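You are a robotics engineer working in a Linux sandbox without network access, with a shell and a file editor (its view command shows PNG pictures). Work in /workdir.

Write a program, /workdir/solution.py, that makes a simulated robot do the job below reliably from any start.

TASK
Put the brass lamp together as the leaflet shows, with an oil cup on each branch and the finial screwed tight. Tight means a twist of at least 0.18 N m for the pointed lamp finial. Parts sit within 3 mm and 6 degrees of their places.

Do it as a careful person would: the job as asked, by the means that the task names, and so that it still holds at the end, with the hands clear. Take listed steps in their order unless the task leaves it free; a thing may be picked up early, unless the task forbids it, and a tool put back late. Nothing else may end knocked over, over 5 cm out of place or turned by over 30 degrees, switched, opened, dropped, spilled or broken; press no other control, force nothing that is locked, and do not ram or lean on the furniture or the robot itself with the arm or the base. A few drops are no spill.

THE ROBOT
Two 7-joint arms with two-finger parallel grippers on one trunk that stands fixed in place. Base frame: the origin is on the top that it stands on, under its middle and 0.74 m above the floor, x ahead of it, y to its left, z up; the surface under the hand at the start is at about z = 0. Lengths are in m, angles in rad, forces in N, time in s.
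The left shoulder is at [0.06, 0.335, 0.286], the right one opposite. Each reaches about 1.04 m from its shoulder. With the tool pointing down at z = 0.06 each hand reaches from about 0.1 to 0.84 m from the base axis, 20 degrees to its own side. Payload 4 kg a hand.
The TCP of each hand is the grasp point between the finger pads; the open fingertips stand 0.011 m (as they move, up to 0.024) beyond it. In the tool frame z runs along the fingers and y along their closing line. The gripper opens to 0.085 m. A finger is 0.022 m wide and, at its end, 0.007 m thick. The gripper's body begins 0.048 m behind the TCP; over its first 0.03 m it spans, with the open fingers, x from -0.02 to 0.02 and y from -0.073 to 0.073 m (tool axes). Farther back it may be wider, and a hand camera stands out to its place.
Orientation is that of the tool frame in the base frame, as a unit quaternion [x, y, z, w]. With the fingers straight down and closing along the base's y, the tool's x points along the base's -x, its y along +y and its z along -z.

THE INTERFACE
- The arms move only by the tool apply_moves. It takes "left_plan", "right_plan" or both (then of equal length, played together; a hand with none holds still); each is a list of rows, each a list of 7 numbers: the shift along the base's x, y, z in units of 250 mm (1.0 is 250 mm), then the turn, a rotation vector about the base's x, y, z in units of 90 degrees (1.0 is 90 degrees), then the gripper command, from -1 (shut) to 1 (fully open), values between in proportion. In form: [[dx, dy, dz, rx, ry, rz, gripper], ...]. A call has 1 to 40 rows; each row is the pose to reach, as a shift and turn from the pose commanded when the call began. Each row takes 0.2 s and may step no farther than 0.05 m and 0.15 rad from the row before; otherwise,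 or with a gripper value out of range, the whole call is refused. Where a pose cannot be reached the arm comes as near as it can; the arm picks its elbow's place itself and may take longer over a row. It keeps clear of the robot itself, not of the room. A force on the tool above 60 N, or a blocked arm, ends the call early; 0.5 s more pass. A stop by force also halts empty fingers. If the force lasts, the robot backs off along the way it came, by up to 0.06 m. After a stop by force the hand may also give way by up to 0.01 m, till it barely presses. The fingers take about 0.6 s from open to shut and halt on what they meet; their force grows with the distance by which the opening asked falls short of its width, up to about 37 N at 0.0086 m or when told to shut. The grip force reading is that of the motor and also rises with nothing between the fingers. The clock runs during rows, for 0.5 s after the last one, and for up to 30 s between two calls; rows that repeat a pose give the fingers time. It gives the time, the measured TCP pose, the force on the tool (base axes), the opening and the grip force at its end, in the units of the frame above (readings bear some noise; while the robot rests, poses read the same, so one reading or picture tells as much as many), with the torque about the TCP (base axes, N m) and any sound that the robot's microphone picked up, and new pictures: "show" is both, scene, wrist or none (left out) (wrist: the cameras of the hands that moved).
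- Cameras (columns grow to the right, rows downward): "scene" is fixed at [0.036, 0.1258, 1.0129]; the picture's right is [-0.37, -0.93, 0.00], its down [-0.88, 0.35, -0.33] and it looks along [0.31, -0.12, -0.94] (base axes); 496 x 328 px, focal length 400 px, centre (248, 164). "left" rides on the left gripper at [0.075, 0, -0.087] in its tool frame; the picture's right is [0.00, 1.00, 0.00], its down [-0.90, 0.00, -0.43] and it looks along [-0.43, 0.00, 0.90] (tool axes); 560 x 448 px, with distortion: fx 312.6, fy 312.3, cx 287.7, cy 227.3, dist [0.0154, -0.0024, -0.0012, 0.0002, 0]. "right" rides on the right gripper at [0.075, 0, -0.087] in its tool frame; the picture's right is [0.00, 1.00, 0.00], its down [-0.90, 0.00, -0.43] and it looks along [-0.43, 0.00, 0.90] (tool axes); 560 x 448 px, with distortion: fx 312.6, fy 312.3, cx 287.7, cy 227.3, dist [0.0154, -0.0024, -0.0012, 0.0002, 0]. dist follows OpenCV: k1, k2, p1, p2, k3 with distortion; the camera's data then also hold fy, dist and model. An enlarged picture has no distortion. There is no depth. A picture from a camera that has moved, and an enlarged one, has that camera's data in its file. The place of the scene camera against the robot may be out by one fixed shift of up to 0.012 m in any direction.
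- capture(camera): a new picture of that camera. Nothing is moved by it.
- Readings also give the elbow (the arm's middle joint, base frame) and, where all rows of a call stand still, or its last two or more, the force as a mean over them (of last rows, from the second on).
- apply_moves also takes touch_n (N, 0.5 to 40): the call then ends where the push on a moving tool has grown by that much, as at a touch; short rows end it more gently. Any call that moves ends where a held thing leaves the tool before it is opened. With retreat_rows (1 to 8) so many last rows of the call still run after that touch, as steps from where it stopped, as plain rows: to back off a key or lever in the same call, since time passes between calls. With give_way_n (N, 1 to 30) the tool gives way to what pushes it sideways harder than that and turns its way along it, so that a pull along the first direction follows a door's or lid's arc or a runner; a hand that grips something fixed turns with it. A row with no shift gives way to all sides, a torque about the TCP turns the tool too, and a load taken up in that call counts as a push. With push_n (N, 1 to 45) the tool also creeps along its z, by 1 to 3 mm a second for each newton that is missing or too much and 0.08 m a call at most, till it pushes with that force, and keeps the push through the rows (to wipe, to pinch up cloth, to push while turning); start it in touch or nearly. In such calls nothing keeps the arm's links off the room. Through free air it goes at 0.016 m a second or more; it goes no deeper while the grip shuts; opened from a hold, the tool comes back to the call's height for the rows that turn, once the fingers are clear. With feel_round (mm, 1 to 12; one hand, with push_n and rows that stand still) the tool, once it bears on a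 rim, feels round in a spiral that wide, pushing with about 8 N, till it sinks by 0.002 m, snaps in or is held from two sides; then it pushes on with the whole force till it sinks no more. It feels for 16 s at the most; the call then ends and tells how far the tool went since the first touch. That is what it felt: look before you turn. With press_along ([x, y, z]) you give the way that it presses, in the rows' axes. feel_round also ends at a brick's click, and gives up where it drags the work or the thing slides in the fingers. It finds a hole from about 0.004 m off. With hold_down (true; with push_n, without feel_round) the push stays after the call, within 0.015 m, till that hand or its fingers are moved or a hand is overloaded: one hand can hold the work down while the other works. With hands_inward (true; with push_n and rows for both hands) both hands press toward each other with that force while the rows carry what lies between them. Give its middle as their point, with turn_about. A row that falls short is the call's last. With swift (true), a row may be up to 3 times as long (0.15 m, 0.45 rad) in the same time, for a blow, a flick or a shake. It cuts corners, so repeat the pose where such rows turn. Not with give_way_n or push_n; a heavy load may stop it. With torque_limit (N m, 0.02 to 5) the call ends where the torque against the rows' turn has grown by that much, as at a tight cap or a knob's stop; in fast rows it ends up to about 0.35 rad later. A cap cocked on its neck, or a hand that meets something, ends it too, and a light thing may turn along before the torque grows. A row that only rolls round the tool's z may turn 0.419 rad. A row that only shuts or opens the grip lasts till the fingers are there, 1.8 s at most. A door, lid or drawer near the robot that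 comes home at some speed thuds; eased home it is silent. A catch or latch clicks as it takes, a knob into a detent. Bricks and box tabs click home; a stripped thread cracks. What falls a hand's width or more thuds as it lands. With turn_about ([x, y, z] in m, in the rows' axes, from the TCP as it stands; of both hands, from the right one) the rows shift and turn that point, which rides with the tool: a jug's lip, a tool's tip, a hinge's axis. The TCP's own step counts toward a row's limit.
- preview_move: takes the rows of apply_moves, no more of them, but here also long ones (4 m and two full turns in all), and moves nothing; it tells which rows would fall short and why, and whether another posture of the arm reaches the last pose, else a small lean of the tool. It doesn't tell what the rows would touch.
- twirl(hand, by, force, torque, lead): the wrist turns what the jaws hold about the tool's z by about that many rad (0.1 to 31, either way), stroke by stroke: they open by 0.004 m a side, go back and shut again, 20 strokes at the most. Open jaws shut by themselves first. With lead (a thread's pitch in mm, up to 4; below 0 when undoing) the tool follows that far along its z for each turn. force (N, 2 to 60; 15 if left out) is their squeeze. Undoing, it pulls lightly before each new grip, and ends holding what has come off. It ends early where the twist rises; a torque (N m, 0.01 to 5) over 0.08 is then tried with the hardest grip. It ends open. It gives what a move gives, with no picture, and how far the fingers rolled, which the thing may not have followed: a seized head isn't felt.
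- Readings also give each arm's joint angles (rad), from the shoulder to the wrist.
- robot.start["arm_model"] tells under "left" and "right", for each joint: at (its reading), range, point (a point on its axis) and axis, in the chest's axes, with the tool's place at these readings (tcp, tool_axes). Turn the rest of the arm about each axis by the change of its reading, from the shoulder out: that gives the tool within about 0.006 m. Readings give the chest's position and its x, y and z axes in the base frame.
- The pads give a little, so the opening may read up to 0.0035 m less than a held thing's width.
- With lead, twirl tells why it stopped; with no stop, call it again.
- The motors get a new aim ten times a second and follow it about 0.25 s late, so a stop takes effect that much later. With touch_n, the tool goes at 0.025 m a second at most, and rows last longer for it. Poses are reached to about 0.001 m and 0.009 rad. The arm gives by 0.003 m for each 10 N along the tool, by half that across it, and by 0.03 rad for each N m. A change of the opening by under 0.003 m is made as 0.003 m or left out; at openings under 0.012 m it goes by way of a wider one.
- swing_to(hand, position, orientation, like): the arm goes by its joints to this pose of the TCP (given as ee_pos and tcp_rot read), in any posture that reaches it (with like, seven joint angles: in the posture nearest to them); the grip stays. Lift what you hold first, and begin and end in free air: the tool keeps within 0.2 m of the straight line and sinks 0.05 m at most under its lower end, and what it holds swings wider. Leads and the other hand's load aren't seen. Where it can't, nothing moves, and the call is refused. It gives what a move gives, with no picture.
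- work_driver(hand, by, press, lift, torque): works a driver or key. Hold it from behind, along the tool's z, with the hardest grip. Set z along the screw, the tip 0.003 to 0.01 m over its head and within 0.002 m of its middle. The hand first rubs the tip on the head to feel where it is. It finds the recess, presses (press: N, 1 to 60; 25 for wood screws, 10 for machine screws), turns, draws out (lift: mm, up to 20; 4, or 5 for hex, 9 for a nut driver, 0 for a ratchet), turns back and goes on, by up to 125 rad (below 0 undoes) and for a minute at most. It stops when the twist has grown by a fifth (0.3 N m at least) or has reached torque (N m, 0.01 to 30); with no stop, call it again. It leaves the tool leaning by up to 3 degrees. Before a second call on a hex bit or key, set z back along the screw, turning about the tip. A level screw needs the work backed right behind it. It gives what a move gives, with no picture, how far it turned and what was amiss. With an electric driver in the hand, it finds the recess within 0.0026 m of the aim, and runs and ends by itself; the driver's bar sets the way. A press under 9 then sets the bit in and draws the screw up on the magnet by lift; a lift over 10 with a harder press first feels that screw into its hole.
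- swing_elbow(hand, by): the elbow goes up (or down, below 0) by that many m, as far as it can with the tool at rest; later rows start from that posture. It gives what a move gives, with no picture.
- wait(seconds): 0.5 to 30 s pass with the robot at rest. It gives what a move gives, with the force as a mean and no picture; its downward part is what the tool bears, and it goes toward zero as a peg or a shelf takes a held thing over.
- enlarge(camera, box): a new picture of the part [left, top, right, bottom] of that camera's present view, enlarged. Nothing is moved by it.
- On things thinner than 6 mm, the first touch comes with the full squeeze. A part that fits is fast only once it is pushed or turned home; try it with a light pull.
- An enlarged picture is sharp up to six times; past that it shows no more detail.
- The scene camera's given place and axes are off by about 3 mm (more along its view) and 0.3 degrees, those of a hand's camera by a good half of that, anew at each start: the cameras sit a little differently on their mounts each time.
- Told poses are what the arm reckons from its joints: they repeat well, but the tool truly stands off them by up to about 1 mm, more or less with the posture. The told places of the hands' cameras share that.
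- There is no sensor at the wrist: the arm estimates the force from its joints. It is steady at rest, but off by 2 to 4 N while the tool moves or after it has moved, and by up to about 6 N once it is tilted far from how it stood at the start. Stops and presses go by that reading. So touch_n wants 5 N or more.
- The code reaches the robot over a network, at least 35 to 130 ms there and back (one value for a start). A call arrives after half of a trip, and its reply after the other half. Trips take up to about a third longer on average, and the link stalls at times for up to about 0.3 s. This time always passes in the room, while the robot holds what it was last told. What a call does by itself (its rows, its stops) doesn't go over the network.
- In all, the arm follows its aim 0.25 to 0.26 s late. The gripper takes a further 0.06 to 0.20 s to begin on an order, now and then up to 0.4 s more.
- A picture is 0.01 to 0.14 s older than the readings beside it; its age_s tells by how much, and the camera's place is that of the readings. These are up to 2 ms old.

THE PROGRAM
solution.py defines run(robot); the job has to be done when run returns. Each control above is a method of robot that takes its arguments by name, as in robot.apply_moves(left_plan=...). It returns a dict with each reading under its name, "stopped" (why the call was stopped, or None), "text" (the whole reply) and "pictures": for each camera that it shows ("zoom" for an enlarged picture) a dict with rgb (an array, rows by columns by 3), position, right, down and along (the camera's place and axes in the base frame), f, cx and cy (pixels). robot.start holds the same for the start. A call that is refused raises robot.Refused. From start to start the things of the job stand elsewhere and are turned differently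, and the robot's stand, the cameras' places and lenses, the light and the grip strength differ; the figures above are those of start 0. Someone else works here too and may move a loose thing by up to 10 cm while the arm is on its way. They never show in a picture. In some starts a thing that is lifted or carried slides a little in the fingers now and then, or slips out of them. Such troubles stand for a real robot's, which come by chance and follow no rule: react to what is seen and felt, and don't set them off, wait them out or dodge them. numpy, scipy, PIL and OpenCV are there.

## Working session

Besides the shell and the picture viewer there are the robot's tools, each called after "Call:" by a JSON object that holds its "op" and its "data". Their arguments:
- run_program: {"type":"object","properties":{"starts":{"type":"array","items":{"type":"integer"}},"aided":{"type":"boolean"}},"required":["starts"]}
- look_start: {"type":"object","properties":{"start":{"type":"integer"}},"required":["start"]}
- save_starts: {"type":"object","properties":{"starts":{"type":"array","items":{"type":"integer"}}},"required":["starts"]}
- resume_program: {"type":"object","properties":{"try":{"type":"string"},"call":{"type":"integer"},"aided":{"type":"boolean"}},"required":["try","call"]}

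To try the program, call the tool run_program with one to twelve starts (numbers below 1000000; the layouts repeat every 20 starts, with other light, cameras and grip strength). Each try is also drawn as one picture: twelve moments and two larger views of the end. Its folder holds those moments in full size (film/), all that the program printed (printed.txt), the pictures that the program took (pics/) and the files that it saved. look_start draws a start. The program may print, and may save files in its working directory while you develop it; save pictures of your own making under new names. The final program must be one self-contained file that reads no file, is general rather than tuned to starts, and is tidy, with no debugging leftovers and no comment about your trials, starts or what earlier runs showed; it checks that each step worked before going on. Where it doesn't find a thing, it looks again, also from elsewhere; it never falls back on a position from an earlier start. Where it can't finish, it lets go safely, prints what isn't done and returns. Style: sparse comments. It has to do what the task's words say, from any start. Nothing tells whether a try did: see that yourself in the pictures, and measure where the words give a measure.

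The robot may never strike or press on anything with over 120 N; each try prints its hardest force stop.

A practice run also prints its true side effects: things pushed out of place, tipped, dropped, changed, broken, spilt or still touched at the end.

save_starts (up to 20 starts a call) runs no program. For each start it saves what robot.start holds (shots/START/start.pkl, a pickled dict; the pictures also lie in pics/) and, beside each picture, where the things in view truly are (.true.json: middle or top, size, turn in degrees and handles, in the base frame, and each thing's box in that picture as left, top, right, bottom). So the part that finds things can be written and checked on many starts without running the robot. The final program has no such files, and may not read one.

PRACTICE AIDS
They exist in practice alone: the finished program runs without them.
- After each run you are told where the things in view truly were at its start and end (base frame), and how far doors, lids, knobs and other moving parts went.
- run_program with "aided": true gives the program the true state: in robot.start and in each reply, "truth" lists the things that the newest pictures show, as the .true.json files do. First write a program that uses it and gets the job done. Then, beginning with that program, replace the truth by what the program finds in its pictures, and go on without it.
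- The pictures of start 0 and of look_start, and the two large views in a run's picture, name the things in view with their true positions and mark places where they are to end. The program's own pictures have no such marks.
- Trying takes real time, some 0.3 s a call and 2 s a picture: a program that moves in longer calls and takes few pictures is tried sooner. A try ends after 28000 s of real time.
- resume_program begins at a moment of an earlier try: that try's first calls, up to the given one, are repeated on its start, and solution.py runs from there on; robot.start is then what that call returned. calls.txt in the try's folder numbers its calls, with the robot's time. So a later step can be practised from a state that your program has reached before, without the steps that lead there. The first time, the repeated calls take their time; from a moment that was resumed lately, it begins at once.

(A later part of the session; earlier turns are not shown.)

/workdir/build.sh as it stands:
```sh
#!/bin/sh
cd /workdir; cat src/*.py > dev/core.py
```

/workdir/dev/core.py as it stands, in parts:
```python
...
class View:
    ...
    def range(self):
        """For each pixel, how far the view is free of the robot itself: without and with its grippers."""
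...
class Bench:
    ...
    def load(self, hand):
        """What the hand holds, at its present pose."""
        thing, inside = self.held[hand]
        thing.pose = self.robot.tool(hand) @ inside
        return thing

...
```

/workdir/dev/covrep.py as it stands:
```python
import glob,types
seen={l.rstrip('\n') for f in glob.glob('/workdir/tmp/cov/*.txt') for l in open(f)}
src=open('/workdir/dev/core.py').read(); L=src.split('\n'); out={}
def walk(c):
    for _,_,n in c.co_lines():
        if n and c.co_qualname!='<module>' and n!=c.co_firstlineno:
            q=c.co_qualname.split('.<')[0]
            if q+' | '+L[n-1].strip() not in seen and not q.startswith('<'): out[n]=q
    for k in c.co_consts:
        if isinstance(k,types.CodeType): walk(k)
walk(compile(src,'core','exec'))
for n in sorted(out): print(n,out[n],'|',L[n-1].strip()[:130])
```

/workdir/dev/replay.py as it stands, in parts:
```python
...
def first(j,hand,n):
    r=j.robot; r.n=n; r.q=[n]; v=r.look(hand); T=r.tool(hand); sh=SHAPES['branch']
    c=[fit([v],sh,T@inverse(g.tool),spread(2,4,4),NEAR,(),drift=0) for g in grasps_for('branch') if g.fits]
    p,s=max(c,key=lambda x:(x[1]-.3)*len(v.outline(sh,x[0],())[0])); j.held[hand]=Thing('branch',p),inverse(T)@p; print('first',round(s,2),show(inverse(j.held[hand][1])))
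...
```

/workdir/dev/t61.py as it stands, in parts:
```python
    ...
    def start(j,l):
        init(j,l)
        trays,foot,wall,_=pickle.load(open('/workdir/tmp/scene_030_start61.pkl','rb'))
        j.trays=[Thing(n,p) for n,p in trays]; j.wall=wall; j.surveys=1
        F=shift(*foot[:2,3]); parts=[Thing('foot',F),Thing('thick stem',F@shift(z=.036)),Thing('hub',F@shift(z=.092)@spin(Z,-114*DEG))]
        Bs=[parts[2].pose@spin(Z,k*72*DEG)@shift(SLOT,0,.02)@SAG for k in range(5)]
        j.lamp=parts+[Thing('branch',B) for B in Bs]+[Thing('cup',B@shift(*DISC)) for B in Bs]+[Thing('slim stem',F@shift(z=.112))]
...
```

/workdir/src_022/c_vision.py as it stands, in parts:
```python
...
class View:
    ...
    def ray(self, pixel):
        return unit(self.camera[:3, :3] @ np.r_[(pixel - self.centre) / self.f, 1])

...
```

Call:
{"op": "run_program", "data": {"starts": [81,101,67,69]}}

```text
start 81: the program ran to its end; ended at 1696 s after 1145 calls; force stops 0; side effects: none; picture: runs/035_start81/film.png
truly, at the start (base frame, m): lamp foot middle [0.368, -0.052, 0.097], turned 77.0 degrees; thick lamp stem middle [0.274, -0.242, 0.032], turned -15.0 degrees; five-slot lamp hub middle [0.248, -0.312, 0.014], turned -90.0 degrees; slim lamp stem middle [0.125, -0.235, 0.025], turned 21.0 degrees; wide oil bowl middle [0.238, -0.403, 0.014], turned -4.0 degrees; lamp branch middle [0.27, 0.358, 0.018], turned 93.0 degrees; small oil cup middle [0.148, -0.326, 0.014], turned 140.0 degrees; lamp branch middle [0.21, 0.239, 0.019], turned 35.0 degrees; small oil cup middle [0.35, -0.331, 0.018], turned -32.0 degrees; lamp branch middle [0.333, 0.358, 0.016], turned -132.0 degrees; small oil cup middle [0.333, -0.432, 0.018], turned -90.0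 degrees; lamp branch middle [0.289, 0.123, 0.021], turned -144.0 degrees; small oil cup middle [0.418, -0.312, 0.018], turned -90.0 degrees; lamp branch middle [0.39, 0.258, 0.021], turned 86.0 degrees; small oil cup middle [0.438, -0.238, 0.018], turned -138.0 degrees; pointed lamp finial middle [0.242, -0.161, 0.014], turned 121.0 degrees
truly, at the end (base frame, m): lamp foot middle [0.368, -0.052, 0.097], turned 77.0 degrees; five-slot lamp hub middle [0.368, -0.052, 0.102], turned -96.0 degrees; slim lamp stem middle [0.369, -0.052, 0.137], turned 35.0 degrees; wide oil bowl middle [0.369, -0.052, 0.172], turned 1.0 degrees; lamp branch middle [0.356, 0.002, 0.113], turned 102.0 degrees; small oil cup middle [0.35, 0.032, 0.136], turned 158.0 degrees; lamp branch middle [0.416, -0.024, 0.113], turned 30.0 degrees; small oil cup middle [0.442, -0.009, 0.136], turned -4.0 degrees; lamp branch middle [0.409, -0.089, 0.113], turned -42.0 degrees; small oil cup middle [0.282, -0.043, 0.136], turned -66.0 degrees; lamp branch middle [0.312, -0.046, 0.113], turned 174.0 degrees; small oil cup middle [0.333, -0.131, 0.136], turned -69.0 degrees; lamp branch middle [0.345, -0.103, 0.113], turned -114.0 degrees; small oil cup middle [0.432, -0.109, 0.136], turned -102.0 degrees; pointed lamp finial middle [0.368, -0.052, 0.209], turned 153.0 degrees; yellow t-shirt middle [0.204, 0.717, 0.028], its own corners (two of the hem, then the upper outer ends) [[0.181, 0.666, 0.001], [0.126, 0.768, 0.002], [0.122, 0.761, 0.002], [0.251, 0.693, 0.001]], the middle of its top edge [0.262, 0.765, 0.005], 19% lying open
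Setback: it is unclear what the left hand holds.
Setback: the part has slid in the fingers.
Setback: the finial cannot be fitted with this grip.
The lamp is together and the finial is tight.

start 101: the program ran to its end; ended at 1842 s after 1259 calls; force stops 0; side effects: none; picture: runs/035_start101/film.png
truly, at the start (base frame, m): lamp foot middle [0.368, -0.052, 0.097], turned 77.0 degrees; thick lamp stem middle [0.274, -0.242, 0.032], turned -15.0 degrees; five-slot lamp hub middle [0.248, -0.312, 0.014], turned -90.0 degrees; slim lamp stem middle [0.125, -0.235, 0.025], turned 21.0 degrees; wide oil bowl middle [0.238, -0.403, 0.014], turned -4.0 degrees; lamp branch middle [0.27, 0.358, 0.018], turned 93.0 degrees; small oil cup middle [0.148, -0.326, 0.014], turned 140.0 degrees; lamp branch middle [0.21, 0.239, 0.019], turned 35.0 degrees; small oil cup middle [0.35, -0.331, 0.018], turned -32.0 degrees; lamp branch middle [0.333, 0.358, 0.016], turned -132.0 degrees; small oil cup middle [0.333, -0.432, 0.018], turned -90.0 degrees; lamp branch middle [0.289, 0.123, 0.021], turned -144.0 degrees; small oil cup middle [0.418, -0.312, 0.018], turned -90.0 degrees; lamp branch middle [0.39, 0.258, 0.021], turned 86.0 degrees; small oil cup middle [0.438, -0.238, 0.018], turned -138.0 degrees; pointed lamp finial middle [0.242, -0.161, 0.014], turned 121.0 degrees
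truly, at the end (base frame, m): lamp foot middle [0.368, -0.052, 0.097], turned 77.0 degrees; thick lamp stem middle [0.368, -0.053, 0.064], turned -14.0 degrees; five-slot lamp hub middle [0.368, -0.052, 0.102], turned -112.0 degrees; wide oil bowl middle [0.368, -0.052, 0.172], turned -1.0 degrees; lamp branch middle [0.316, -0.032, 0.113], turned 158.0 degrees; small oil cup middle [0.288, -0.021, 0.136], turned 143.0 degrees; lamp branch middle [0.422, -0.039, 0.113], turned 14.0 degrees; small oil cup middle [0.451, -0.032, 0.136], turned -49.0 degrees; lamp branch middle [0.371, 0.003, 0.113], turned 86.0 degrees; small oil cup middle [0.373, 0.033, 0.136], turned -64.0 degrees; lamp branch middle [0.332, -0.095, 0.113], turned -130.0 degrees; small oil cup middle [0.413, -0.125, 0.136], turned -87.0 degrees; lamp branch middle [0.397, -0.1, 0.113], turned -58.0 degrees; small oil cup middle [0.313, -0.118, 0.136], turned -129.0 degrees; pointed lamp finial middle [0.368, -0.052, 0.209], turned 93.0 degrees; yellow t-shirt middle [0.204, 0.717, 0.028], its own corners (two of the hem, then the upper outer ends) [[0.181, 0.666, 0.001], [0.126, 0.768, 0.002], [0.122, 0.761, 0.002], [0.251, 0.693, 0.001]], the middle of its top edge [0.262, 0.765, 0.005], 19% lying open
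Setback: the fingers missed the branch.
Setback: the branch cannot be fitted with this grip.
Setback: the finial cannot be fitted with this grip.
The lamp is together and the finial is tight.

start 67: the program ran to its end; ended at 1762 s after 1200 calls; force stops 0; side effects: none; picture: runs/035_start67/film.png
truly, at the start (base frame, m): lamp foot middle [0.368, 0.091, 0.097], turned -98.0 degrees; thick lamp stem middle [0.132, -0.183, 0.028], turned 150.0 degrees; five-slot lamp hub middle [0.248, -0.212, 0.014], turned -90.0 degrees; slim lamp stem middle [0.319, -0.202, 0.029], turned 163.0 degrees; wide oil bowl middle [0.248, -0.312, 0.014], turned -90.0 degrees; lamp branch middle [0.264, 0.453, 0.014], turned -62.0 degrees; small oil cup middle [0.254, -0.126, 0.018], turned 64.0 degrees; lamp branch middle [0.307, 0.378, 0.035], turned 180.0 degrees; small oil cup middle [0.319, -0.254, 0.018], turned -80.0 degrees; lamp branch middle [0.203, 0.329, 0.012], turned 142.0 degrees; small oil cup middle [0.333, -0.332, 0.018], turned -90.0 degrees; lamp branch middle [0.262, 0.226, 0.021], turned 145.0 degrees; small oil cup middle [0.249, -0.061, 0.014], turned -97.0 degrees; lamp branch middle [0.377, 0.263, 0.021], turned 92.0 degrees; small oil cup middle [0.393, -0.183, 0.018], turned -71.0 degrees; pointed lamp finial middle [0.361, -0.048, 0.015], turned 49.0 degrees
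truly, at the end (base frame, m): lamp foot middle [0.368, 0.091, 0.097], turned -98.0 degrees; thick lamp stem middle [0.368, 0.091, 0.064], turned -178.0 degrees; five-slot lamp hub middle [0.367, 0.091, 0.102], turned -97.0 degrees; wide oil bowl middle [0.368, 0.091, 0.172], turned -92.0 degrees; lamp branch middle [0.408, 0.053, 0.113], turned -43.0 degrees; small oil cup middle [0.351, 0.176, 0.136], turned 18.0 degrees; lamp branch middle [0.416, 0.118, 0.113], turned 29.0 degrees; small oil cup middle [0.282, 0.103, 0.136], turned -68.0 degrees; lamp branch middle [0.343, 0.041, 0.113], turned -115.0 degrees; small oil cup middle [0.33, 0.014, 0.136], turned -85.0 degrees; lamp branch middle [0.312, 0.099, 0.113], turned 173.0 degrees; small oil cup middle [0.443, 0.133, 0.136], turned -73.0 degrees; lamp branch middle [0.357, 0.146, 0.113], turned 101.0 degrees; small oil cup middle [0.43, 0.033, 0.136], turned -80.0 degrees; pointed lamp finial middle [0.368, 0.091, 0.209], turned 57.0 degrees; yellow t-shirt middle [0.204, 0.817, 0.028], its own corners (two of the hem, then the upper outer ends) [[0.181, 0.766, 0.001], [0.126, 0.868, 0.002], [0.122, 0.861, 0.002], [0.251, 0.793, 0.001]], the middle of its top edge [0.262, 0.865, 0.005], 19% lying open
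Setback: the fingers missed the branch.
Setback: the finial cannot be fitted with this grip.
The lamp is together and the finial is tight.

start 69: the program ran to its end; ended at 2145 s after 1516 calls; force stops 0; side effects: none; picture: runs/035_start69/film.png
truly, at the start (base frame, m): lamp foot middle [0.379, 0.059, 0.097], turned -15.0 degrees; thick lamp stem middle [0.248, -0.122, 0.032], turned -90.0 degrees; five-slot lamp hub middle [0.158, -0.199, 0.01], turned -137.0 degrees; slim lamp stem middle [0.131, -0.283, 0.025], turned -19.0 degrees; wide oil bowl middle [0.248, -0.312, 0.014], turned -90.0 degrees; lamp branch middle [0.271, 0.251, 0.013], turned -115.0 degrees; small oil cup middle [0.31, -0.178, 0.018], turned 163.0 degrees; lamp branch middle [0.304, 0.362, 0.021], turned 95.0 degrees; small oil cup middle [0.333, -0.262, 0.018], turned -90.0 degrees; lamp branch middle [0.417, 0.282, 0.013], turned -20.0 degrees; small oil cup middle [0.333, -0.332, 0.018], turned -90.0 degrees; lamp branch middle [0.414, 0.204, 0.017], turned -154.0 degrees; small oil cup middle [0.442, -0.21, 0.018], turned 31.0 degrees; lamp branch middle [0.216, 0.231, 0.014], turned 33.0 degrees; small oil cup middle [0.418, -0.302, 0.018], turned -90.0 degrees; pointed lamp finial middle [0.366, -0.05, 0.015], turned 66.0 degrees
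truly, at the end (base frame, m): lamp foot middle [0.379, 0.059, 0.097], turned -15.0 degrees; five-slot lamp hub middle [0.379, 0.059, 0.102], turned -124.0 degrees; wide oil bowl middle [0.38, 0.059, 0.172], turned -29.0 degrees; lamp branch middle [0.395, 0.113, 0.113], turned 74.0 degrees; small oil cup middle [0.404, 0.142, 0.136], turned -148.0 degrees; lamp branch middle [0.435, 0.061, 0.113], turned 2.0 degrees; small oil cup middle [0.311, 0.006, 0.136], turned -67.0 degrees; lamp branch middle [0.399, 0.007, 0.113], turned -70.0 degrees; small oil cup middle [0.308, 0.108, 0.136], turned -35.0 degrees; lamp branch middle [0.336, 0.025, 0.113], turned -142.0 degrees; small oil cup middle [0.409, -0.022, 0.136], turned 83.0 degrees; lamp branch middle [0.333, 0.091, 0.113], turned 146.0 degrees; small oil cup middle [0.465, 0.062, 0.136], turned -87.0 degrees; pointed lamp finial middle [0.379, 0.059, 0.209], turned 112.0 degrees; yellow t-shirt middle [0.204, 0.817, 0.028], its own corners (two of the hem, then the upper outer ends) [[0.181, 0.766, 0.001], [0.126, 0.868, 0.002], [0.122, 0.861, 0.002], [0.251, 0.793, 0.001]], the middle of its top edge [0.262, 0.865, 0.005], 19% lying open
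Setback: the part has slid in the fingers.
Setback: the branch cannot be fitted with this grip.
Setback: the branch cannot be fitted with this grip.
Setback: the fingers missed the cup.
Setback: the cup has slid in the fingers.
Setback: the finial cannot be fitted with this grip.
The lamp is together and the finial is tight.
```

```bash
cd /workdir; cp tmp/solution_035.py solution.py; for s in 81 101 67 69; do echo == $s; grep -a -B7 -E 'SETBACK (it is unclear|the fingers missed|the cup has slid|the part has slid)' runs/035_start$s/log.txt | grep -a -v -E 'STATE|option|clear' | cut -c1-190; done
```

```text
== 81
[405 509s 395r] pick branch left 2.191 0.038 (0.024 1.593 False) False 30 [0.332 0.358 0.016] 43.9 [-0.89  0.34  0.    2.25 -0.53  0.94 -0.55]
[417 537s 406r] refit branch 0.7426 0.7829 [-0.82 -1.47 -0.04  0.58  0.05  0.67]
[422 544s 409r] in [-0.416 -0.053  0.499  0.193  0.098  0.374] [-0.5  0.4 -0.5]
[423 546s 410r] grip 0.0233 0.024 22.5 [0.  2.7 5.1]
[427 549s 413r] feel branch 0.0104 0.3509 [ 2.98  0.    8.68 27.59 -5.63 -7.81]
--
[562 741s 549r] feel branch 0.01 0.7667 [ 0.063 -0.174 -0.014  0.014  0.136  0.723]
[562 741s 551r] relay left 0.05458 1.343 [0.309 0.227 0.17 ] [-0.47  -0.814 -0.342] [-0.759  0.566 -0.321] [-0.35  0.83  0.    1.96 -0.65  1.5   1.87] [ 0.31  0.93 -0.25  1.18 -0.88  1.7  -0
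[569 756s 561r] feel branch 0.01 0.7103 [-0.23 -1.26 -0.49  7.27 -0.07 -2.49]
[569 756s 561r] SETBACK the part has slid in the fingers relay:1705 < deliver:1875 < advance:1884 < advance:71 < assemble:1904
== 101
[384 472s 367r] pick branch left 2.218 0.03799 (0.02399 1.594 False) False 30 [0.333 0.359 0.016] 43.84 [-0.89  0.34  0.    2.25 -0.52  0.95 -0.55]
[392 492s 375r] refit branch 0.7849 0.8064 [-0.23 -1.68 -0.9   0.21 -0.09  0.42]
[397 499s 378r] in [-0.701  0.3   -0.244  0.167  0.187  0.18 ] [-1.2  1.2  0.4]
[398 501s 379r] grip 0 0.02399 21.8 [-1.3  0.8  0. ]
[401 506s 381r] SETBACK the fingers missed the branch close_in:1677 < fetch:1688 < advance:1888 < advance:71 < assemble:1904
== 67
[465 601s 485r] pick branch right 1.678 0.0614 (0.0474 1.127 False) False 0 [0.377 0.263 0.022] 7.156 [ 1.04  0.84  0.    1.    0.    1.3  -1.04]
[472 631s 497r] refit branch 0.709 0.8141 [-0.67 -2.22  0.02 -0.15  0.17  0.03]
[477 638s 501r] in [-0.13  -0.054  0.093 -0.178  0.075  0.046] [-0.4 -0.2  0.9]
[478 640s 501r] grip 0.0428 0.0474 28.6 [ 0.7 -2.   6.3]
[481 645s 504r] SETBACK the fingers missed the branch close_in:1677 < fetch:1688 < advance:1888 < advance:71 < assemble:1904
== 69
[348 449s 366r] feel branch 0.006 0.6769 [ 1.46 11.55  0.54  0.8  -0.   -9.91]
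[348 449s 368r] relay right 0.08369 0.1028 [ 0.374 -0.205  0.153] [-0.47   0.814 -0.342] [-0.366 -0.344 -0.865] [-0.26  0.92 -0.    1.76 -0.73  1.56  2.3 ] [ 0.73  0.54  0.    1.33 -0.54  1.
[355 462s 377r] feel branch 0.006 0.583 [ 0.91  3.86 -0.13  0.33 -1.16 -3.79]
[355 462s 377r] SETBACK the part has slid in the fingers relay:1705 < deliver:1875 < advance:1884 < advance:71 < assemble:1904
--
[932 1206s 874r] pick cup right 0.3295 0.055 (0.041 0 True) False 10.01 [ 0.311 -0.178  0.018] 0.07116 [ 0.59  0.37 -0.    1.95 -0.1   0.98 -0.44]
[940 1218s 880r] refit cup 0.9186 0.9068 [-0.068  0.23   0.051 -0.067 -0.111  0.628]
[943 1222s 882r] in [ 0.067 -0.789 -0.393  0.128  0.02   0.048] [-1.2  0.2  0.9]
[944 1224s 883r] grip 0 0.041 21.9 [-1.4  0.1  0.9]
[947 1229s 885r] SETBACK the fingers missed the cup close_in:1677 < fetch:1688 < advance:1888 < advance:71 < assemble:1904
--
[1073 1399s 980r] place cup left 0.19 0.0544 0.3469 [ 0.6   0.37 -0.    1.55 -0.01  1.23 -1.89]
[1082 1407s 987r] lamp 0.5531 [ 0.143 -0.079  0.237 -0.236 -0.24  -0.028]
[1082 1407s 987r] locate branch 0.7537 [-0.033 -0.008 -0.261  0.018  0.162  0.135]
[1084 1409s 988r] feel cup 0.04 0.7862 [-2.95 -0.73  2.99 -2.83  0.09 -0.39]
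[1085 1410s 989r] SETBACK the cup has slid in the fingers place:1782 < deliver:1867 < advance:1884 < advance:71 < assemble:1904
```

```bash
cd /workdir; python dev/covrep.py
```

```text
456 fit | return pose, 0.0
691 Robot.call | except self.link.Refused as refusal:
692 Robot.call | raise Setback(f"{control} was refused: {refusal}") from None
724 Robot.go | raise Setback(f"the {hand} hand fell short of its goal" + f" ({stopped})" * bool(stopped))
746 Robot.swing | except Setback:
747 Robot.swing | stopped = self.go(hand, *poses, stride=0.025)
749 Robot.swing | raise Setback(f"the {hand} arm was stopped on its way ({stopped})")
782 Robot.calibrate | raise Setback(f"the {hand} camera does not see its fingers")
853 find_leaflet | if insist:
854 find_leaflet | raise Setback("the leaflet is not to be seen")
855 find_leaflet | edge = foot * [1, 1, 0] + combinations([2 * DISC[0]], np.arange(-0.3, 0.3, CELL), [0])
929 find_lamp | raise Setback("the lamp's foot is not to be seen")
936 stood | thing.pose = thing.pose @ shift(z=2 * thing.shape.middle[2]) @ spin(X, np.pi)
1151 Space.choose | return None
1214 Space.route | raise Setback(f"the {self.hand} arm finds no free way")
1334 Bench.reach | raise Setback(f"the {hand} hand cannot get there")
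1364 Bench.calibrate | except Setback:
1365 Bench.calibrate | if attempt == 3:
1366 Bench.calibrate | raise
1367 Bench.calibrate | self.overlook(hand, *SPOTS[hand][attempt + 1])
1411 Bench.follow_lamp | self.stale = True
1412 Bench.follow_lamp | raise Setback("the lamp is not where it was")
1541 Job.plan_fetching | self.stale, self.setbacks = True, self.setbacks + 3
1542 Job.plan_fetching | raise Setback(f"no {name} can be taken")
1611 Job.refit | self.stale = True
1612 Job.refit | raise Setback(f"the {thing.name} is not where it was")
1615 Job.refit | raise Setback(f"the {thing.name} has moved")
1670 Job.close_in | self.stale = self.setbacks > 0
1671 Job.close_in | raise Setback(f"the fingers met something on their way to the {thing.name}")
1723 Job.set_down | raise Setback(f"there is no place to put the {thing.name} down")
1795 Job.place | robot.move(hand, moved(robot.aim[hand], (rise - left) * Z), stride=0.01, rest=1)
1797 Job.place | raise Setback(f"the {thing.name} does not go on")
1814 Job.verify | self.loose.append(thing)
1815 Job.verify | self.stale = score < 0.45 or thing.name == "finial"
1816 Job.verify | raise Setback(f"the {thing.name} does not sit in its place")
1825 Job.tighten | raise Setback("the finial cannot be reached")
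1850 Job.tighten | raise Setback("the finial does not come tight")
1856 Job.tighten | raise Setback("the finial is stiff but not down")
1918 Job.finish | self.check_hold(hand)
1919 Job.finish | if hand in self.held:
1920 Job.finish | self.set_down(hand)
1952 run | except Exception as trouble:
1953 run | log("SETBACK", trouble)
1954 run | print(f"Stopped: {trouble}.")
```

```bash
cd /workdir; ./build.sh; python dev/final.py solution.py; cp -r src src_036; cp solution.py tmp/solution_036.py; md5sum solution.py; diff tmp/keep_v5.py solution.py; grep -n -E 'open\(|import |/workdir|log\(|dump\(|trace\(' solution.py | grep -v 'np.log'
```

```text
unused arg plan_picking _ 1502
1926 lines
bbf155bff30e354a2ac8a7540ad0c63c  solution.py
1034c1034
<         for depth, span in itertools.product((0, 0.004), (0.014, 0.04)):
---
>         for depth, span in itertools.product((0, 0.004), (0.017, 0.04)):
1038c1038
<             if all(map(len, sides)) and np.ptp(y) > 0.005:
---
>             if all(map(len, sides)) and np.ptp(y) > 0.005 and np.abs(y).max() < span - 0.003:
1041a1042
>                 cost += 400 * (width - np.ptp(y[inner]))
1132c1133
<     def choose(self, paths, costs, widths, near=None, limit=np.inf, own=None):
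---
>     def choose(self, paths, costs, widths, near=None, limit=np.inf, own=None, shut=None):
1135c1136,1137
<         `widths` lists the openings that each option allows; `own(option)` gives points on the part itself.
---
>         `widths` lists the openings that each option allows, `shut` the gap to which the fingers then close;
>         `own(option)` gives points on the part itself.
1147a1150,1151
>             if shut and gripper_room(paths[i, -1], shut[i], cloud) < MM:   # they would pinch a neighbour too
>                 continue
1406c1410
<         """Looks round the lamp: gives up parts that have left their seats, and admits parts found on one."""
---
>         """Looks round the lamp: admits parts found on a seat, and gives up those that have left theirs."""
1413a1418,1426
>         variants = {"hub": spin(Z, np.arange(0, 72, 12) * DEG), "branch": [SAG], "finial": [np.eye(4), shift(z=THREAD)]}
>         for name in dict.fromkeys(self.missing()):
>             for carrier, offset in self.free_seats(name):
>                 things = [Thing(name, carrier.pose @ offset @ variant) for variant in variants.get(name, [np.eye(4)])]
>                 pose, score = likeliest(self.locate(thing, views, spread(2, 2, 6)) for thing in things)
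>                 if score > (0.35 if name == "branch" else 0.55) and self.sits(Thing(name, pose)):
>                     self.admit(Thing(name, pose))
>             if name in SEAT and name in self.missing():
>                 break
1416c1429
<             if score > 0.35 and self.sits(thing):
---
>             if score > 0.25 and self.sits(thing):
1420,1429c1433,1434
<                 self.loose += [thing] * (score > 0.55)
<         for name in self.missing():
<             variants = {"hub": spin(Z, np.arange(0, 72, 12) * DEG), "branch": [SAG],
<                         "finial": [np.eye(4), shift(z=THREAD)]}
<             things = [Thing(name, carrier.pose @ offset @ variant)
<                       for carrier, offset in self.free_seats(name) for variant in variants.get(name, [np.eye(4)])]
<             pose, score = likeliest(self.locate(thing, views, spread(2, 2, 6)) for thing in things)
<             if score < 0.55 or not self.sits(Thing(name, pose)):
<                 break
<             self.admit(Thing(name, pose))
---
>                 if score > 0.5:
>                     self.loose.append(thing)
1451c1456
<         except Setback:
---
>         except Exception:
1497c1502
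<                                 best.cost if best else limit, lambda _: own)
---
>                                 best.cost if best else limit, lambda _: own, [grasp.width for grasp in grasps])
1648c1653
<             if not -0.004 < gap - grasp.width < 0.004 or gap < 0.003:
---
>             if not -0.004 < gap - grasp.width < 0.002 or gap < 0.003:
1870c1875
<             except Setback as setback:
---
>             except Exception as setback:
1871a1877
>                 self.stale |= not isinstance(setback, Setback)
2:import collections
3:import contextlib
4:import functools
5:import itertools
7:import cv2
8:import numpy as np
9:from scipy import ndimage
10:from scipy.spatial import cKDTree
11:from scipy.spatial.transform import Rotation
```

Call:
{"op": "run_program", "data": {"starts": [71,72,74,75,77,79,80,121]}}

```text
start 71: the program ran to its end; ended at 1620 s after 1089 calls; force stops 0; side effects: none; picture: runs/036_start71/film.png
truly, at the start (base frame, m): lamp foot middle [0.251, -0.048, 0.097], turned 55.0 degrees; thick lamp stem middle [0.248, -0.222, 0.032], turned -90.0 degrees; five-slot lamp hub middle [0.138, -0.214, 0.01], turned -109.0 degrees; slim lamp stem middle [0.295, -0.218, 0.029], turned -113.0 degrees; wide oil bowl middle [0.248, -0.412, 0.014], turned -90.0 degrees; lamp branch middle [0.294, 0.362, 0.019], turned -97.0 degrees; small oil cup middle [0.328, -0.327, 0.018], turned -36.0 degrees; lamp branch middle [0.385, 0.212, 0.013], turned 94.0 degrees; small oil cup middle [0.258, -0.331, 0.018], turned 84.0 degrees; lamp branch middle [0.225, 0.275, 0.014], turned 25.0 degrees; small oil cup middle [0.333, -0.432, 0.018], turned -90.0 degrees; lamp branch middle [0.414, 0.1, 0.017], turned 23.0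 degrees; small oil cup middle [0.449, -0.339, 0.018], turned 147.0 degrees; lamp branch middle [0.194, 0.098, 0.009], turned -57.0 degrees; small oil cup middle [0.418, -0.402, 0.018], turned -90.0 degrees; pointed lamp finial middle [0.338, -0.2, 0.019], turned -164.0 degrees
truly, at the end (base frame, m): lamp foot middle [0.251, -0.048, 0.097], turned 55.0 degrees; five-slot lamp hub middle [0.25, -0.048, 0.102], turned -93.0 degrees; wide oil bowl middle [0.251, -0.048, 0.172], turned -104.0 degrees; lamp branch middle [0.293, -0.083, 0.113], turned -39.0 degrees; small oil cup middle [0.219, -0.128, 0.136], turned -40.0 degrees; lamp branch middle [0.195, -0.044, 0.113], turned 177.0 degrees; small oil cup middle [0.164, -0.043, 0.136], turned 75.0 degrees; lamp branch middle [0.23, -0.1, 0.113], turned -111.0 degrees; small oil cup middle [0.228, 0.036, 0.136], turned -105.0 degrees; lamp branch middle [0.297, -0.017, 0.113], turned 33.0 degrees; small oil cup middle [0.322, -0.001, 0.136], turned -122.0 degrees; lamp branch middle [0.236, 0.006, 0.113], turned 105.0 degrees; small oil cup middle [0.317, -0.102, 0.136], turned -24.0 degrees; pointed lamp finial middle [0.251, -0.048, 0.209], turned -174.0 degrees; yellow t-shirt middle [0.204, 0.717, 0.028], its own corners (two of the hem, then the upper outer ends) [[0.181, 0.666, 0.001], [0.126, 0.768, 0.002], [0.122, 0.761, 0.002], [0.251, 0.693, 0.001]], the middle of its top edge [0.262, 0.765, 0.005], 19% lying open
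Setback: the branch cannot be fitted with this grip.
The lamp is together and the finial is tight.

start 72: the program ran to its end; ended at 1329 s after 932 calls; force stops 0; side effects: none; picture: runs/036_start72/film.png
truly, at the start (base frame, m): lamp foot middle [0.329, -0.005, 0.097], turned -161.0 degrees; thick lamp stem middle [0.3, -0.18, 0.032], turned -127.0 degrees; five-slot lamp hub middle [0.209, -0.28, 0.014], turned -22.0 degrees; slim lamp stem middle [0.31, -0.237, 0.029], turned -32.0 degrees; wide oil bowl middle [0.198, -0.362, 0.014], turned -90.0 degrees; lamp branch middle [0.365, 0.271, 0.027], turned -83.0 degrees; small oil cup middle [0.06, -0.202, 0.014], turned 151.0 degrees; lamp branch middle [0.381, 0.158, 0.009], turned -139.0 degrees; small oil cup middle [0.283, -0.312, 0.018], turned -90.0 degrees; lamp branch middle [0.183, 0.222, 0.021], turned 81.0 degrees; small oil cup middle [0.283, -0.382, 0.018], turned -90.0 degrees; lamp branch middle [0.229, 0.298, 0.013], turned -27.0 degrees; small oil cup middle [0.384, -0.265, 0.018], turned 106.0 degrees; lamp branch middle [0.258, 0.195, 0.035], turned -179.0 degrees; small oil cup middle [0.368, -0.352, 0.018], turned -90.0 degrees; pointed lamp finial middle [0.385, -0.153, 0.019], turned -99.0 degrees
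truly, at the end (base frame, m): lamp foot middle [0.329, -0.005, 0.097], turned -161.0 degrees; thick lamp stem middle [0.329, -0.005, 0.064], turned -131.0 degrees; five-slot lamp hub middle [0.328, -0.004, 0.102], turned -100.0 degrees; wide oil bowl middle [0.329, -0.005, 0.172], turned -92.0 degrees; lamp branch middle [0.367, -0.045, 0.113], turned -46.0 degrees; small oil cup middle [0.317, 0.081, 0.136], turned 170.0 degrees; lamp branch middle [0.302, -0.053, 0.113], turned -118.0 degrees; small oil cup middle [0.244, 0.011, 0.136], turned -100.0 degrees; lamp branch middle [0.379, 0.02, 0.113], turned 26.0 degrees; small oil cup middle [0.406, 0.033, 0.136], turned -79.0 degrees; lamp branch middle [0.321, 0.051, 0.113], turned 98.0 degrees; small oil cup middle [0.287, -0.08, 0.136], turned 131.0 degrees; lamp branch middle [0.274, 0.006, 0.113], turned 170.0 degrees; small oil cup middle [0.388, -0.066, 0.136], turned -77.0 degrees; pointed lamp finial middle [0.329, -0.005, 0.209], turned 157.0 degrees; yellow t-shirt middle [0.154, 0.767, 0.028], its own corners (two of the hem, then the upper outer ends) [[0.131, 0.716, 0.001], [0.076, 0.818, 0.002], [0.072, 0.811, 0.002], [0.201, 0.743, 0.001]], the middle of its top edge [0.212, 0.815, 0.005], 19% lying open
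Setback: the hub has slid in the fingers.
The lamp is together and the finial is tight.

start 74: the program ran to its end; ended at 1968 s after 1369 calls; force stops 0; side effects: none; picture: runs/036_start74/film.png
truly, at the start (base frame, m): lamp foot middle [0.357, 0.067, 0.097], turned -99.0 degrees; thick lamp stem middle [0.151, -0.121, 0.028], turned 112.0 degrees; five-slot lamp hub middle [0.118, -0.196, 0.01], turned 179.0 degrees; slim lamp stem middle [0.244, -0.138, 0.029], turned 6.0 degrees; wide oil bowl middle [0.248, -0.312, 0.014], turned -90.0 degrees; lamp branch middle [0.397, 0.405, 0.018], turned 131.0 degrees; small oil cup middle [0.295, -0.126, 0.018], turned 0.0 degrees; lamp branch middle [0.407, 0.34, 0.026], turned -4.0 degrees; small oil cup middle [0.134, -0.265, 0.014], turned -101.0 degrees; lamp branch middle [0.254, 0.428, 0.021], turned -173.0 degrees; small oil cup middle [0.333, -0.332, 0.018], turned -90.0 degrees; lamp branch middle [0.425, 0.223, 0.017], turned 85.0 degrees; small oil cup middle [0.422, -0.171, 0.018], turned -159.0 degrees; lamp branch middle [0.331, 0.148, 0.009], turned 25.0 degrees; small oil cup middle [0.418, -0.302, 0.018], turned -90.0 degrees; pointed lamp finial middle [0.42, -0.051, 0.015], turned 136.0 degrees
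truly, at the end (base frame, m): lamp foot middle [0.357, 0.067, 0.097], turned -99.0 degrees; five-slot lamp hub middle [0.357, 0.067, 0.102], turned -138.0 degrees; wide oil bowl middle [0.357, 0.067, 0.172], turned -14.0 degrees; lamp branch middle [0.411, 0.056, 0.113], turned -12.0 degrees; small oil cup middle [0.278, 0.032, 0.136], turned 10.0 degrees; lamp branch middle [0.363, 0.012, 0.113], turned -84.0 degrees; small oil cup middle [0.4, 0.142, 0.136], turned -102.0 degrees; lamp branch middle [0.306, 0.045, 0.113], turned -156.0 degrees; small oil cup middle [0.299, 0.131, 0.136], turned -93.0 degrees; lamp branch middle [0.384, 0.116, 0.113], turned 60.0 degrees; small oil cup middle [0.365, -0.018, 0.136], turned -136.0 degrees; lamp branch middle [0.319, 0.109, 0.113], turned 132.0 degrees; small oil cup middle [0.441, 0.05, 0.136], turned -87.0 degrees; pointed lamp finial middle [0.357, 0.067, 0.209], turned 32.0 degrees; yellow t-shirt middle [0.204, 0.817, 0.028], its own corners (two of the hem, then the upper outer ends) [[0.181, 0.766, 0.001], [0.126, 0.868, 0.002], [0.122, 0.861, 0.002], [0.251, 0.793, 0.001]], the middle of its top edge [0.262, 0.865, 0.005], 19% lying open
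Setback: the left hand fell short of its goal (the held thing left the tool).
Setback: the thick stem has slipped out of the left hand.
Setback: the branch has slipped out of the right hand.
Setback: the branch cannot be fitted with this grip.
The lamp is together and the finial is tight.

start 75: the program ran to its end; ended at 1474 s after 1057 calls; force stops 0; side effects: none; picture: runs/036_start75/film.png
truly, at the start (base frame, m): lamp foot middle [0.34, 0.077, 0.097], turned 21.0 degrees; thick lamp stem middle [0.222, -0.126, 0.032], turned 71.0 degrees; slim lamp stem middle [0.351, -0.177, 0.029], turned -98.0 degrees; wide oil bowl middle [0.248, -0.312, 0.014], turned -90.0 degrees; lamp branch middle [0.232, 0.454, 0.019], turned -110.0 degrees; small oil cup middle [0.114, -0.169, 0.014], turned -149.0 degrees; lamp branch middle [0.203, 0.199, 0.026], turned -13.0 degrees; lamp branch middle [0.415, 0.22, 0.018], turned -2.0 degrees; small oil cup middle [0.333, -0.332, 0.018], turned -90.0 degrees; lamp branch middle [0.383, 0.356, 0.021], turned -79.0 degrees; small oil cup middle [0.394, -0.123, 0.018], turned 73.0 degrees; lamp branch middle [0.216, 0.305, 0.014], turned -31.0 degrees; small oil cup middle [0.404, -0.21, 0.018], turned 20.0 degrees; pointed lamp finial middle [0.35, -0.045, 0.015], turned 10.0 degrees; lamp leaflet middle [0.585, -0.051, 0.133], turned -92.0 degrees; brass parts tray middle [0.333, -0.222, 0.007], turned -90.0 degrees
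truly, at the end (base frame, m): lamp foot middle [0.341, 0.077, 0.097], turned 21.0 degrees; thick lamp stem middle [0.341, 0.077, 0.064], turned 87.0 degrees; five-slot lamp hub middle [0.34, 0.077, 0.102], turned -97.0 degrees; slim lamp stem middle [0.34, 0.077, 0.137], turned -84.0 degrees; wide oil bowl middle [0.34, 0.077, 0.172], turned -32.0 degrees; lamp branch middle [0.317, 0.026, 0.113], turned -115.0 degrees; small oil cup middle [0.324, 0.161, 0.136], turned -118.0 degrees; lamp branch middle [0.33, 0.131, 0.113], turned 101.0 degrees; small oil cup middle [0.255, 0.087, 0.136], turned -81.0 degrees; lamp branch middle [0.381, 0.039, 0.113], turned -43.0 degrees; small oil cup middle [0.416, 0.119, 0.136], turned 30.0 degrees; lamp branch middle [0.285, 0.084, 0.113], turned 173.0 degrees; small oil cup middle [0.304, -0.001, 0.136], turned 88.0 degrees; lamp branch middle [0.389, 0.104, 0.113], turned 29.0 degrees; small oil cup middle [0.404, 0.018, 0.136], turned 11.0 degrees; pointed lamp finial middle [0.341, 0.077, 0.209], turned -78.0 degrees
Setback: the left hand fell short of its goal (the held thing left the tool).
Setback: the branch has slipped out of the left hand.
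The lamp is together and the finial is tight.

start 77: the program ran to its end; ended at 1274 s after 906 calls; force stops 0; side effects: none; picture: runs/036_start77/film.png
truly, at the start (base frame, m): lamp foot middle [0.276, 0.073, 0.097], turned -168.0 degrees; thick lamp stem middle [0.14, -0.249, 0.028], turned 173.0 degrees; five-slot lamp hub middle [0.248, -0.212, 0.014], turned -90.0 degrees; slim lamp stem middle [0.371, -0.117, 0.029], turned -168.0 degrees; wide oil bowl middle [0.248, -0.312, 0.014], turned -90.0 degrees; lamp branch middle [0.39, 0.446, 0.024], turned -94.0 degrees; small oil cup middle [0.264, -0.129, 0.018], turned 57.0 degrees; lamp branch middle [0.311, 0.411, 0.035], turned 175.0 degrees; small oil cup middle [0.121, -0.138, 0.014], turned 140.0 degrees; lamp branch middle [0.2, 0.295, 0.012], turned -141.0 degrees; small oil cup middle [0.333, -0.332, 0.018], turned -90.0 degrees; lamp branch middle [0.398, 0.257, 0.014], turned 141.0 degrees; small oil cup middle [0.428, -0.241, 0.018], turned -161.0 degrees; lamp branch middle [0.296, 0.322, 0.021], turned -113.0 degrees; small oil cup middle [0.411, -0.057, 0.014], turned -98.0 degrees; pointed lamp finial middle [0.431, -0.303, 0.019], turned 111.0 degrees
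truly, at the end (base frame, m): lamp foot middle [0.276, 0.073, 0.097], turned -168.0 degrees; thick lamp stem middle [0.276, 0.073, 0.064], turned 174.0 degrees; five-slot lamp hub middle [0.275, 0.074, 0.102], turned -96.0 degrees; wide oil bowl middle [0.276, 0.073, 0.172], turned -106.0 degrees; lamp branch middle [0.252, 0.023, 0.113], turned -114.0 degrees; small oil cup middle [0.189, 0.082, 0.136], turned 50.0 degrees; lamp branch middle [0.323, 0.102, 0.113], turned 30.0 degrees; small oil cup middle [0.257, 0.158, 0.136], turned 132.0 degrees; lamp branch middle [0.22, 0.079, 0.113], turned 174.0 degrees; small oil cup middle [0.24, -0.005, 0.136], turned -98.0 degrees; lamp branch middle [0.264, 0.128, 0.113], turned 102.0 degrees; small oil cup middle [0.339, 0.016, 0.136], turned -143.0 degrees; lamp branch middle [0.317, 0.036, 0.113], turned -42.0 degrees; small oil cup middle [0.349, 0.117, 0.136], turned -87.0 degrees; pointed lamp finial middle [0.276, 0.073, 0.209], turned 60.0 degrees
The lamp is together and the finial is tight.

start 79: the program ran to its end; ended at 1662 s after 1219 calls; force stops 0; side effects: none; picture: runs/036_start79/film.png
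truly, at the start (base frame, m): lamp foot middle [0.298, 0.096, 0.097], turned 149.0 degrees; thick lamp stem middle [0.055, -0.082, 0.028], turned 38.0 degrees; five-slot lamp hub middle [0.094, -0.204, 0.01], turned -138.0 degrees; slim lamp stem middle [0.212, -0.079, 0.029], turned 160.0 degrees; wide oil bowl middle [0.198, -0.262, 0.014], turned -90.0 degrees; lamp branch middle [0.155, 0.449, 0.013], turned 159.0 degrees; small oil cup middle [0.283, -0.142, 0.018], turned -90.0 degrees; lamp branch middle [0.217, 0.35, 0.021], turned -57.0 degrees; small oil cup middle [0.283, -0.212, 0.018], turned -90.0 degrees; lamp branch middle [0.371, 0.411, 0.012], turned -43.0 degrees; small oil cup middle [0.283, -0.282, 0.018], turned -90.0 degrees; lamp branch middle [0.352, 0.267, 0.019], turned 143.0 degrees; small oil cup middle [0.354, -0.127, 0.018], turned 3.0 degrees; lamp branch middle [0.251, 0.266, 0.035], turned 179.0 degrees; small oil cup middle [0.368, -0.252, 0.018], turned -90.0 degrees; pointed lamp finial middle [0.312, -0.045, 0.019], turned -162.0 degrees
truly, at the end (base frame, m): lamp foot middle [0.298, 0.096, 0.097], turned 149.0 degrees; five-slot lamp hub middle [0.298, 0.096, 0.102], turned -158.0 degrees; wide oil bowl middle [0.299, 0.097, 0.172], turned -50.0 degrees; lamp branch middle [0.341, 0.132, 0.113], turned 40.0 degrees; small oil cup middle [0.213, 0.091, 0.136], turned -86.0 degrees; lamp branch middle [0.346, 0.067, 0.113], turned -32.0 degrees; small oil cup middle [0.364, 0.151, 0.136], turned -140.0 degrees; lamp branch middle [0.285, 0.042, 0.113], turned -104.0 degrees; small oil cup middle [0.266, 0.176, 0.136], turned -114.0 degrees; lamp branch middle [0.278, 0.148, 0.113], turned 112.0 degrees; small oil cup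 middle [0.278, 0.013, 0.136], turned -74.0 degrees; lamp branch middle [0.243, 0.093, 0.113], turned -176.0 degrees; small oil cup middle [0.371, 0.051, 0.136], turned -92.0 degrees; pointed lamp finial middle [0.298, 0.096, 0.209], turned 59.0 degrees; yellow t-shirt middle [0.154, 0.867, 0.028], its own corners (two of the hem, then the upper outer ends) [[0.131, 0.816, 0.001], [0.076, 0.918, 0.002], [0.072, 0.911, 0.002], [0.201, 0.843, 0.001]], the middle of its top edge [0.212, 0.915, 0.005], 19% lying open
Setback: the fingers missed the hub.
Setback: the finial is not where it was.
The lamp is together and the finial is tight.

start 80: the program ran to its end; ended at 2059 s after 1485 calls; force stops 0; side effects: none; picture: runs/036_start80/film.png
truly, at the start (base frame, m): lamp foot middle [0.292, 0.084, 0.097], turned 23.0 degrees; thick lamp stem middle [0.234, -0.11, 0.032], turned 169.0 degrees; five-slot lamp hub middle [0.146, -0.201, 0.01], turned 13.0 degrees; slim lamp stem middle [0.346, -0.261, 0.029], turned 150.0 degrees; wide oil bowl middle [0.248, -0.312, 0.014], turned -90.0 degrees; lamp branch middle [0.258, 0.422, 0.021], turned 177.0 degrees; small oil cup middle [0.354, -0.179, 0.018], turned 85.0 degrees; lamp branch middle [0.404, 0.369, 0.026], turned 6.0 degrees; small oil cup middle [0.283, -0.196, 0.018], turned 101.0 degrees; lamp branch middle [0.293, 0.329, 0.013], turned 76.0 degrees; small oil cup middle [0.333, -0.332, 0.018], turned -90.0 degrees; lamp branch middle [0.208, 0.293, 0.019], turned 8.0 degrees; small oil cup middle [0.391, -0.059, 0.014], turned 98.0 degrees; lamp branch middle [0.409, 0.269, 0.014], turned 143.0 degrees; small oil cup middle [0.418, -0.302, 0.018], turned -90.0 degrees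; pointed lamp finial middle [0.441, -0.215, 0.019], turned -106.0 degrees
truly, at the end (base frame, m): lamp foot middle [0.292, 0.084, 0.097], turned 23.0 degrees; five-slot lamp hub middle [0.292, 0.085, 0.102], turned 7.0 degrees; wide oil bowl middle [0.293, 0.084, 0.172], turned -104.0 degrees; lamp branch middle [0.253, 0.125, 0.113], turned 133.0 degrees; small oil cup middle [0.333, 0.16, 0.136], turned 121.0 degrees; lamp branch middle [0.319, 0.133, 0.113], turned 61.0 degrees; small oil cup middle [0.213, 0.048, 0.136], turned 127.0 degrees; lamp branch middle [0.241, 0.061, 0.113], turned -155.0 degrees; small oil cup middle [0.232, 0.147, 0.136], turned -77.0 degrees; lamp branch middle [0.346, 0.075, 0.113], turned -11.0 degrees; small oil cup middle [0.376, 0.069, 0.136], turned 90.0 degrees; lamp branch middle [0.299, 0.029, 0.113], turned -83.0 degrees; small oil cup middle [0.303, -0.001, 0.136], turned -53.0 degrees; pointed lamp finial middle [0.292, 0.084, 0.209], turned -86.0 degrees
Setback: the right hand fell short of its goal (the held thing left the tool).
Setback: the branch has slipped out of the right hand.
Setback: the branch has slid in the fingers.
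Setback: the branch cannot be fitted with this grip.
Setback: the left hand fell short of its goal (the held thing left the tool).
Setback: the branch has slipped out of the left hand.
Setback: the fingers missed the cup.
The lamp is together and the finial is tight.

start 121: the program ran to its end; ended at 2072 s after 1391 calls; force stops 0; side effects: none; picture: runs/036_start121/film.png
truly, at the start (base frame, m): lamp foot middle [0.368, -0.052, 0.097], turned 77.0 degrees; thick lamp stem middle [0.274, -0.242, 0.032], turned -15.0 degrees; five-slot lamp hub middle [0.248, -0.312, 0.014], turned -90.0 degrees; slim lamp stem middle [0.125, -0.235, 0.025], turned 21.0 degrees; wide oil bowl middle [0.238, -0.403, 0.014], turned -4.0 degrees; lamp branch middle [0.27, 0.358, 0.018], turned 93.0 degrees; small oil cup middle [0.148, -0.326, 0.014], turned 140.0 degrees; lamp branch middle [0.21, 0.239, 0.019], turned 35.0 degrees; small oil cup middle [0.35, -0.331, 0.018], turned -32.0 degrees; lamp branch middle [0.333, 0.358, 0.016], turned -132.0 degrees; small oil cup middle [0.333, -0.432, 0.018], turned -90.0 degrees; lamp branch middle [0.289, 0.123, 0.021], turned -144.0 degrees; small oil cup middle [0.418, -0.312, 0.018], turned -90.0 degrees; lamp branch middle [0.39, 0.258, 0.021], turned 86.0 degrees; small oil cup middle [0.438, -0.238, 0.018], turned -138.0 degrees; pointed lamp finial middle [0.242, -0.161, 0.014], turned 121.0 degrees
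truly, at the end (base frame, m): lamp foot middle [0.368, -0.052, 0.097], turned 77.0 degrees; thick lamp stem middle [0.368, -0.053, 0.064], turned -13.0 degrees; five-slot lamp hub middle [0.368, -0.052, 0.102], turned -111.0 degrees; wide oil bowl middle [0.368, -0.052, 0.172], turned 0.0 degrees; lamp branch middle [0.372, 0.004, 0.113], turned 87.0 degrees; small oil cup middle [0.288, -0.021, 0.136], turned 129.0 degrees; lamp branch middle [0.422, -0.038, 0.113], turned 15.0 degrees; small oil cup middle [0.374, 0.034, 0.136], turned -6.0 degrees; lamp branch middle [0.399, -0.099, 0.113], turned -57.0 degrees; small oil cup middle [0.314, -0.119, 0.136], turned -54.0 degrees; lamp branch middle [0.316, -0.032, 0.113], turned 159.0 degrees; small oil cup middle [0.415, -0.124, 0.136], turned -86.0 degrees; lamp branch middle [0.333, -0.095, 0.113], turned -129.0 degrees; small oil cup middle [0.451, -0.03, 0.136], turned -135.0 degrees; pointed lamp finial middle [0.368, -0.052, 0.209], turned 98.0 degrees; yellow t-shirt middle [0.204, 0.717, 0.028], its own corners (two of the hem, then the upper outer ends) [[0.181, 0.666, 0.001], [0.126, 0.768, 0.002], [0.122, 0.761, 0.002], [0.251, 0.693, 0.001]], the middle of its top edge [0.262, 0.765, 0.005], 19% lying open
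Setback: the fingers missed the branch.
Setback: the branch cannot be fitted with this grip.
Setback: the fingers missed the cup.
Setback: the finial cannot be fitted with this grip.
The lamp is together and the finial is tight.
```

```bash
cd /workdir; python - <<'E'
import json,glob,numpy as np,cv2,re
rows=[]
for run in ('036_start79','036_start80','036_start121'):
    d='/workdir/runs/'+run
    L=[l.split() for l in open(d+'/calls.txt')]
    E=[int(l[0]) for l in L if l[-1]=='enlarge']
    fs=sorted(glob.glob(d+'/pics/*_zoom.png'),key=lambda f:int(f.split('/')[-1].split('_')[0])); P=dict(zip(E,fs))
    s=''.join({'enlarge':'e','apply_moves':'a','swing_to':'S','twirl':'T'}[l[-1]] for l in L); n0=int(L[0][0])
    # two looks, then only moves up to a swing: a pick without a feel
    for m in re.finditer(r'aeae(a{6,12})S+a+e(S+ae){4}',s):
        k=m.start()+3+n0
        nxt=[n for n in E if n>k][:12]
        print(run,k,len(m[1]),[round(float(L[i+1-n0][1])-float(L[i-n0][1]),1) for i in range(k,k+len(m[1]))])
        ims=[]
        for n in [k]+[nxt[i] for i in (1,3,7,8,9)]:
            j=json.load(open(P[n][:-3]+'json'))
            im=cv2.resize(cv2.imread(P[n]),(260,208),interpolation=cv2.INTER_AREA); cv2.putText(im,f'{run[9:]} {n}',(4,14),0,.45,(0,255,0),1)
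            C=np.array(j['position']); ray=np.array(j['along'])+np.array(j['right'])*(280-j['cx'])/j['f']+np.array(j['down'])*(222-j['cy'])/j['f']
            p=C+ray*(0.018-C[2])/ray[2]
            cv2.putText(im,'at '+' '.join(f'{v:.3f}' for v in p[:2]),(4,203),0,.4,(0,255,255),1); ims.append(im)
        rows.append(np.hstack(ims))
cv2.imwrite('/workdir/tmp/a.png',np.vstack(rows))
E
```

```text
036_start79 179 8 [1.3, 0.9, 2.6, 2.0, 1.7, 1.3, 1.8, 1.3]
036_start80 382 9 [1.4, 1.0, 1.0, 1.0, 2.5, 1.6, 1.7, 1.3, 1.8]
036_start80 749 6 [1.4, 2.5, 1.6, 0.8, 1.4, 1.8]
036_start80 990 10 [1.3, 1.0, 1.0, 1.0, 2.6, 1.8, 1.8, 1.3, 1.8, 1.4]
036_start121 412 10 [1.5, 1.0, 1.0, 1.0, 2.7, 1.6, 1.7, 1.4, 1.8, 1.7]
036_start121 788 10 [1.4, 1.1, 1.0, 1.1, 2.7, 1.6, 1.6, 1.5, 1.8, 1.9]
```

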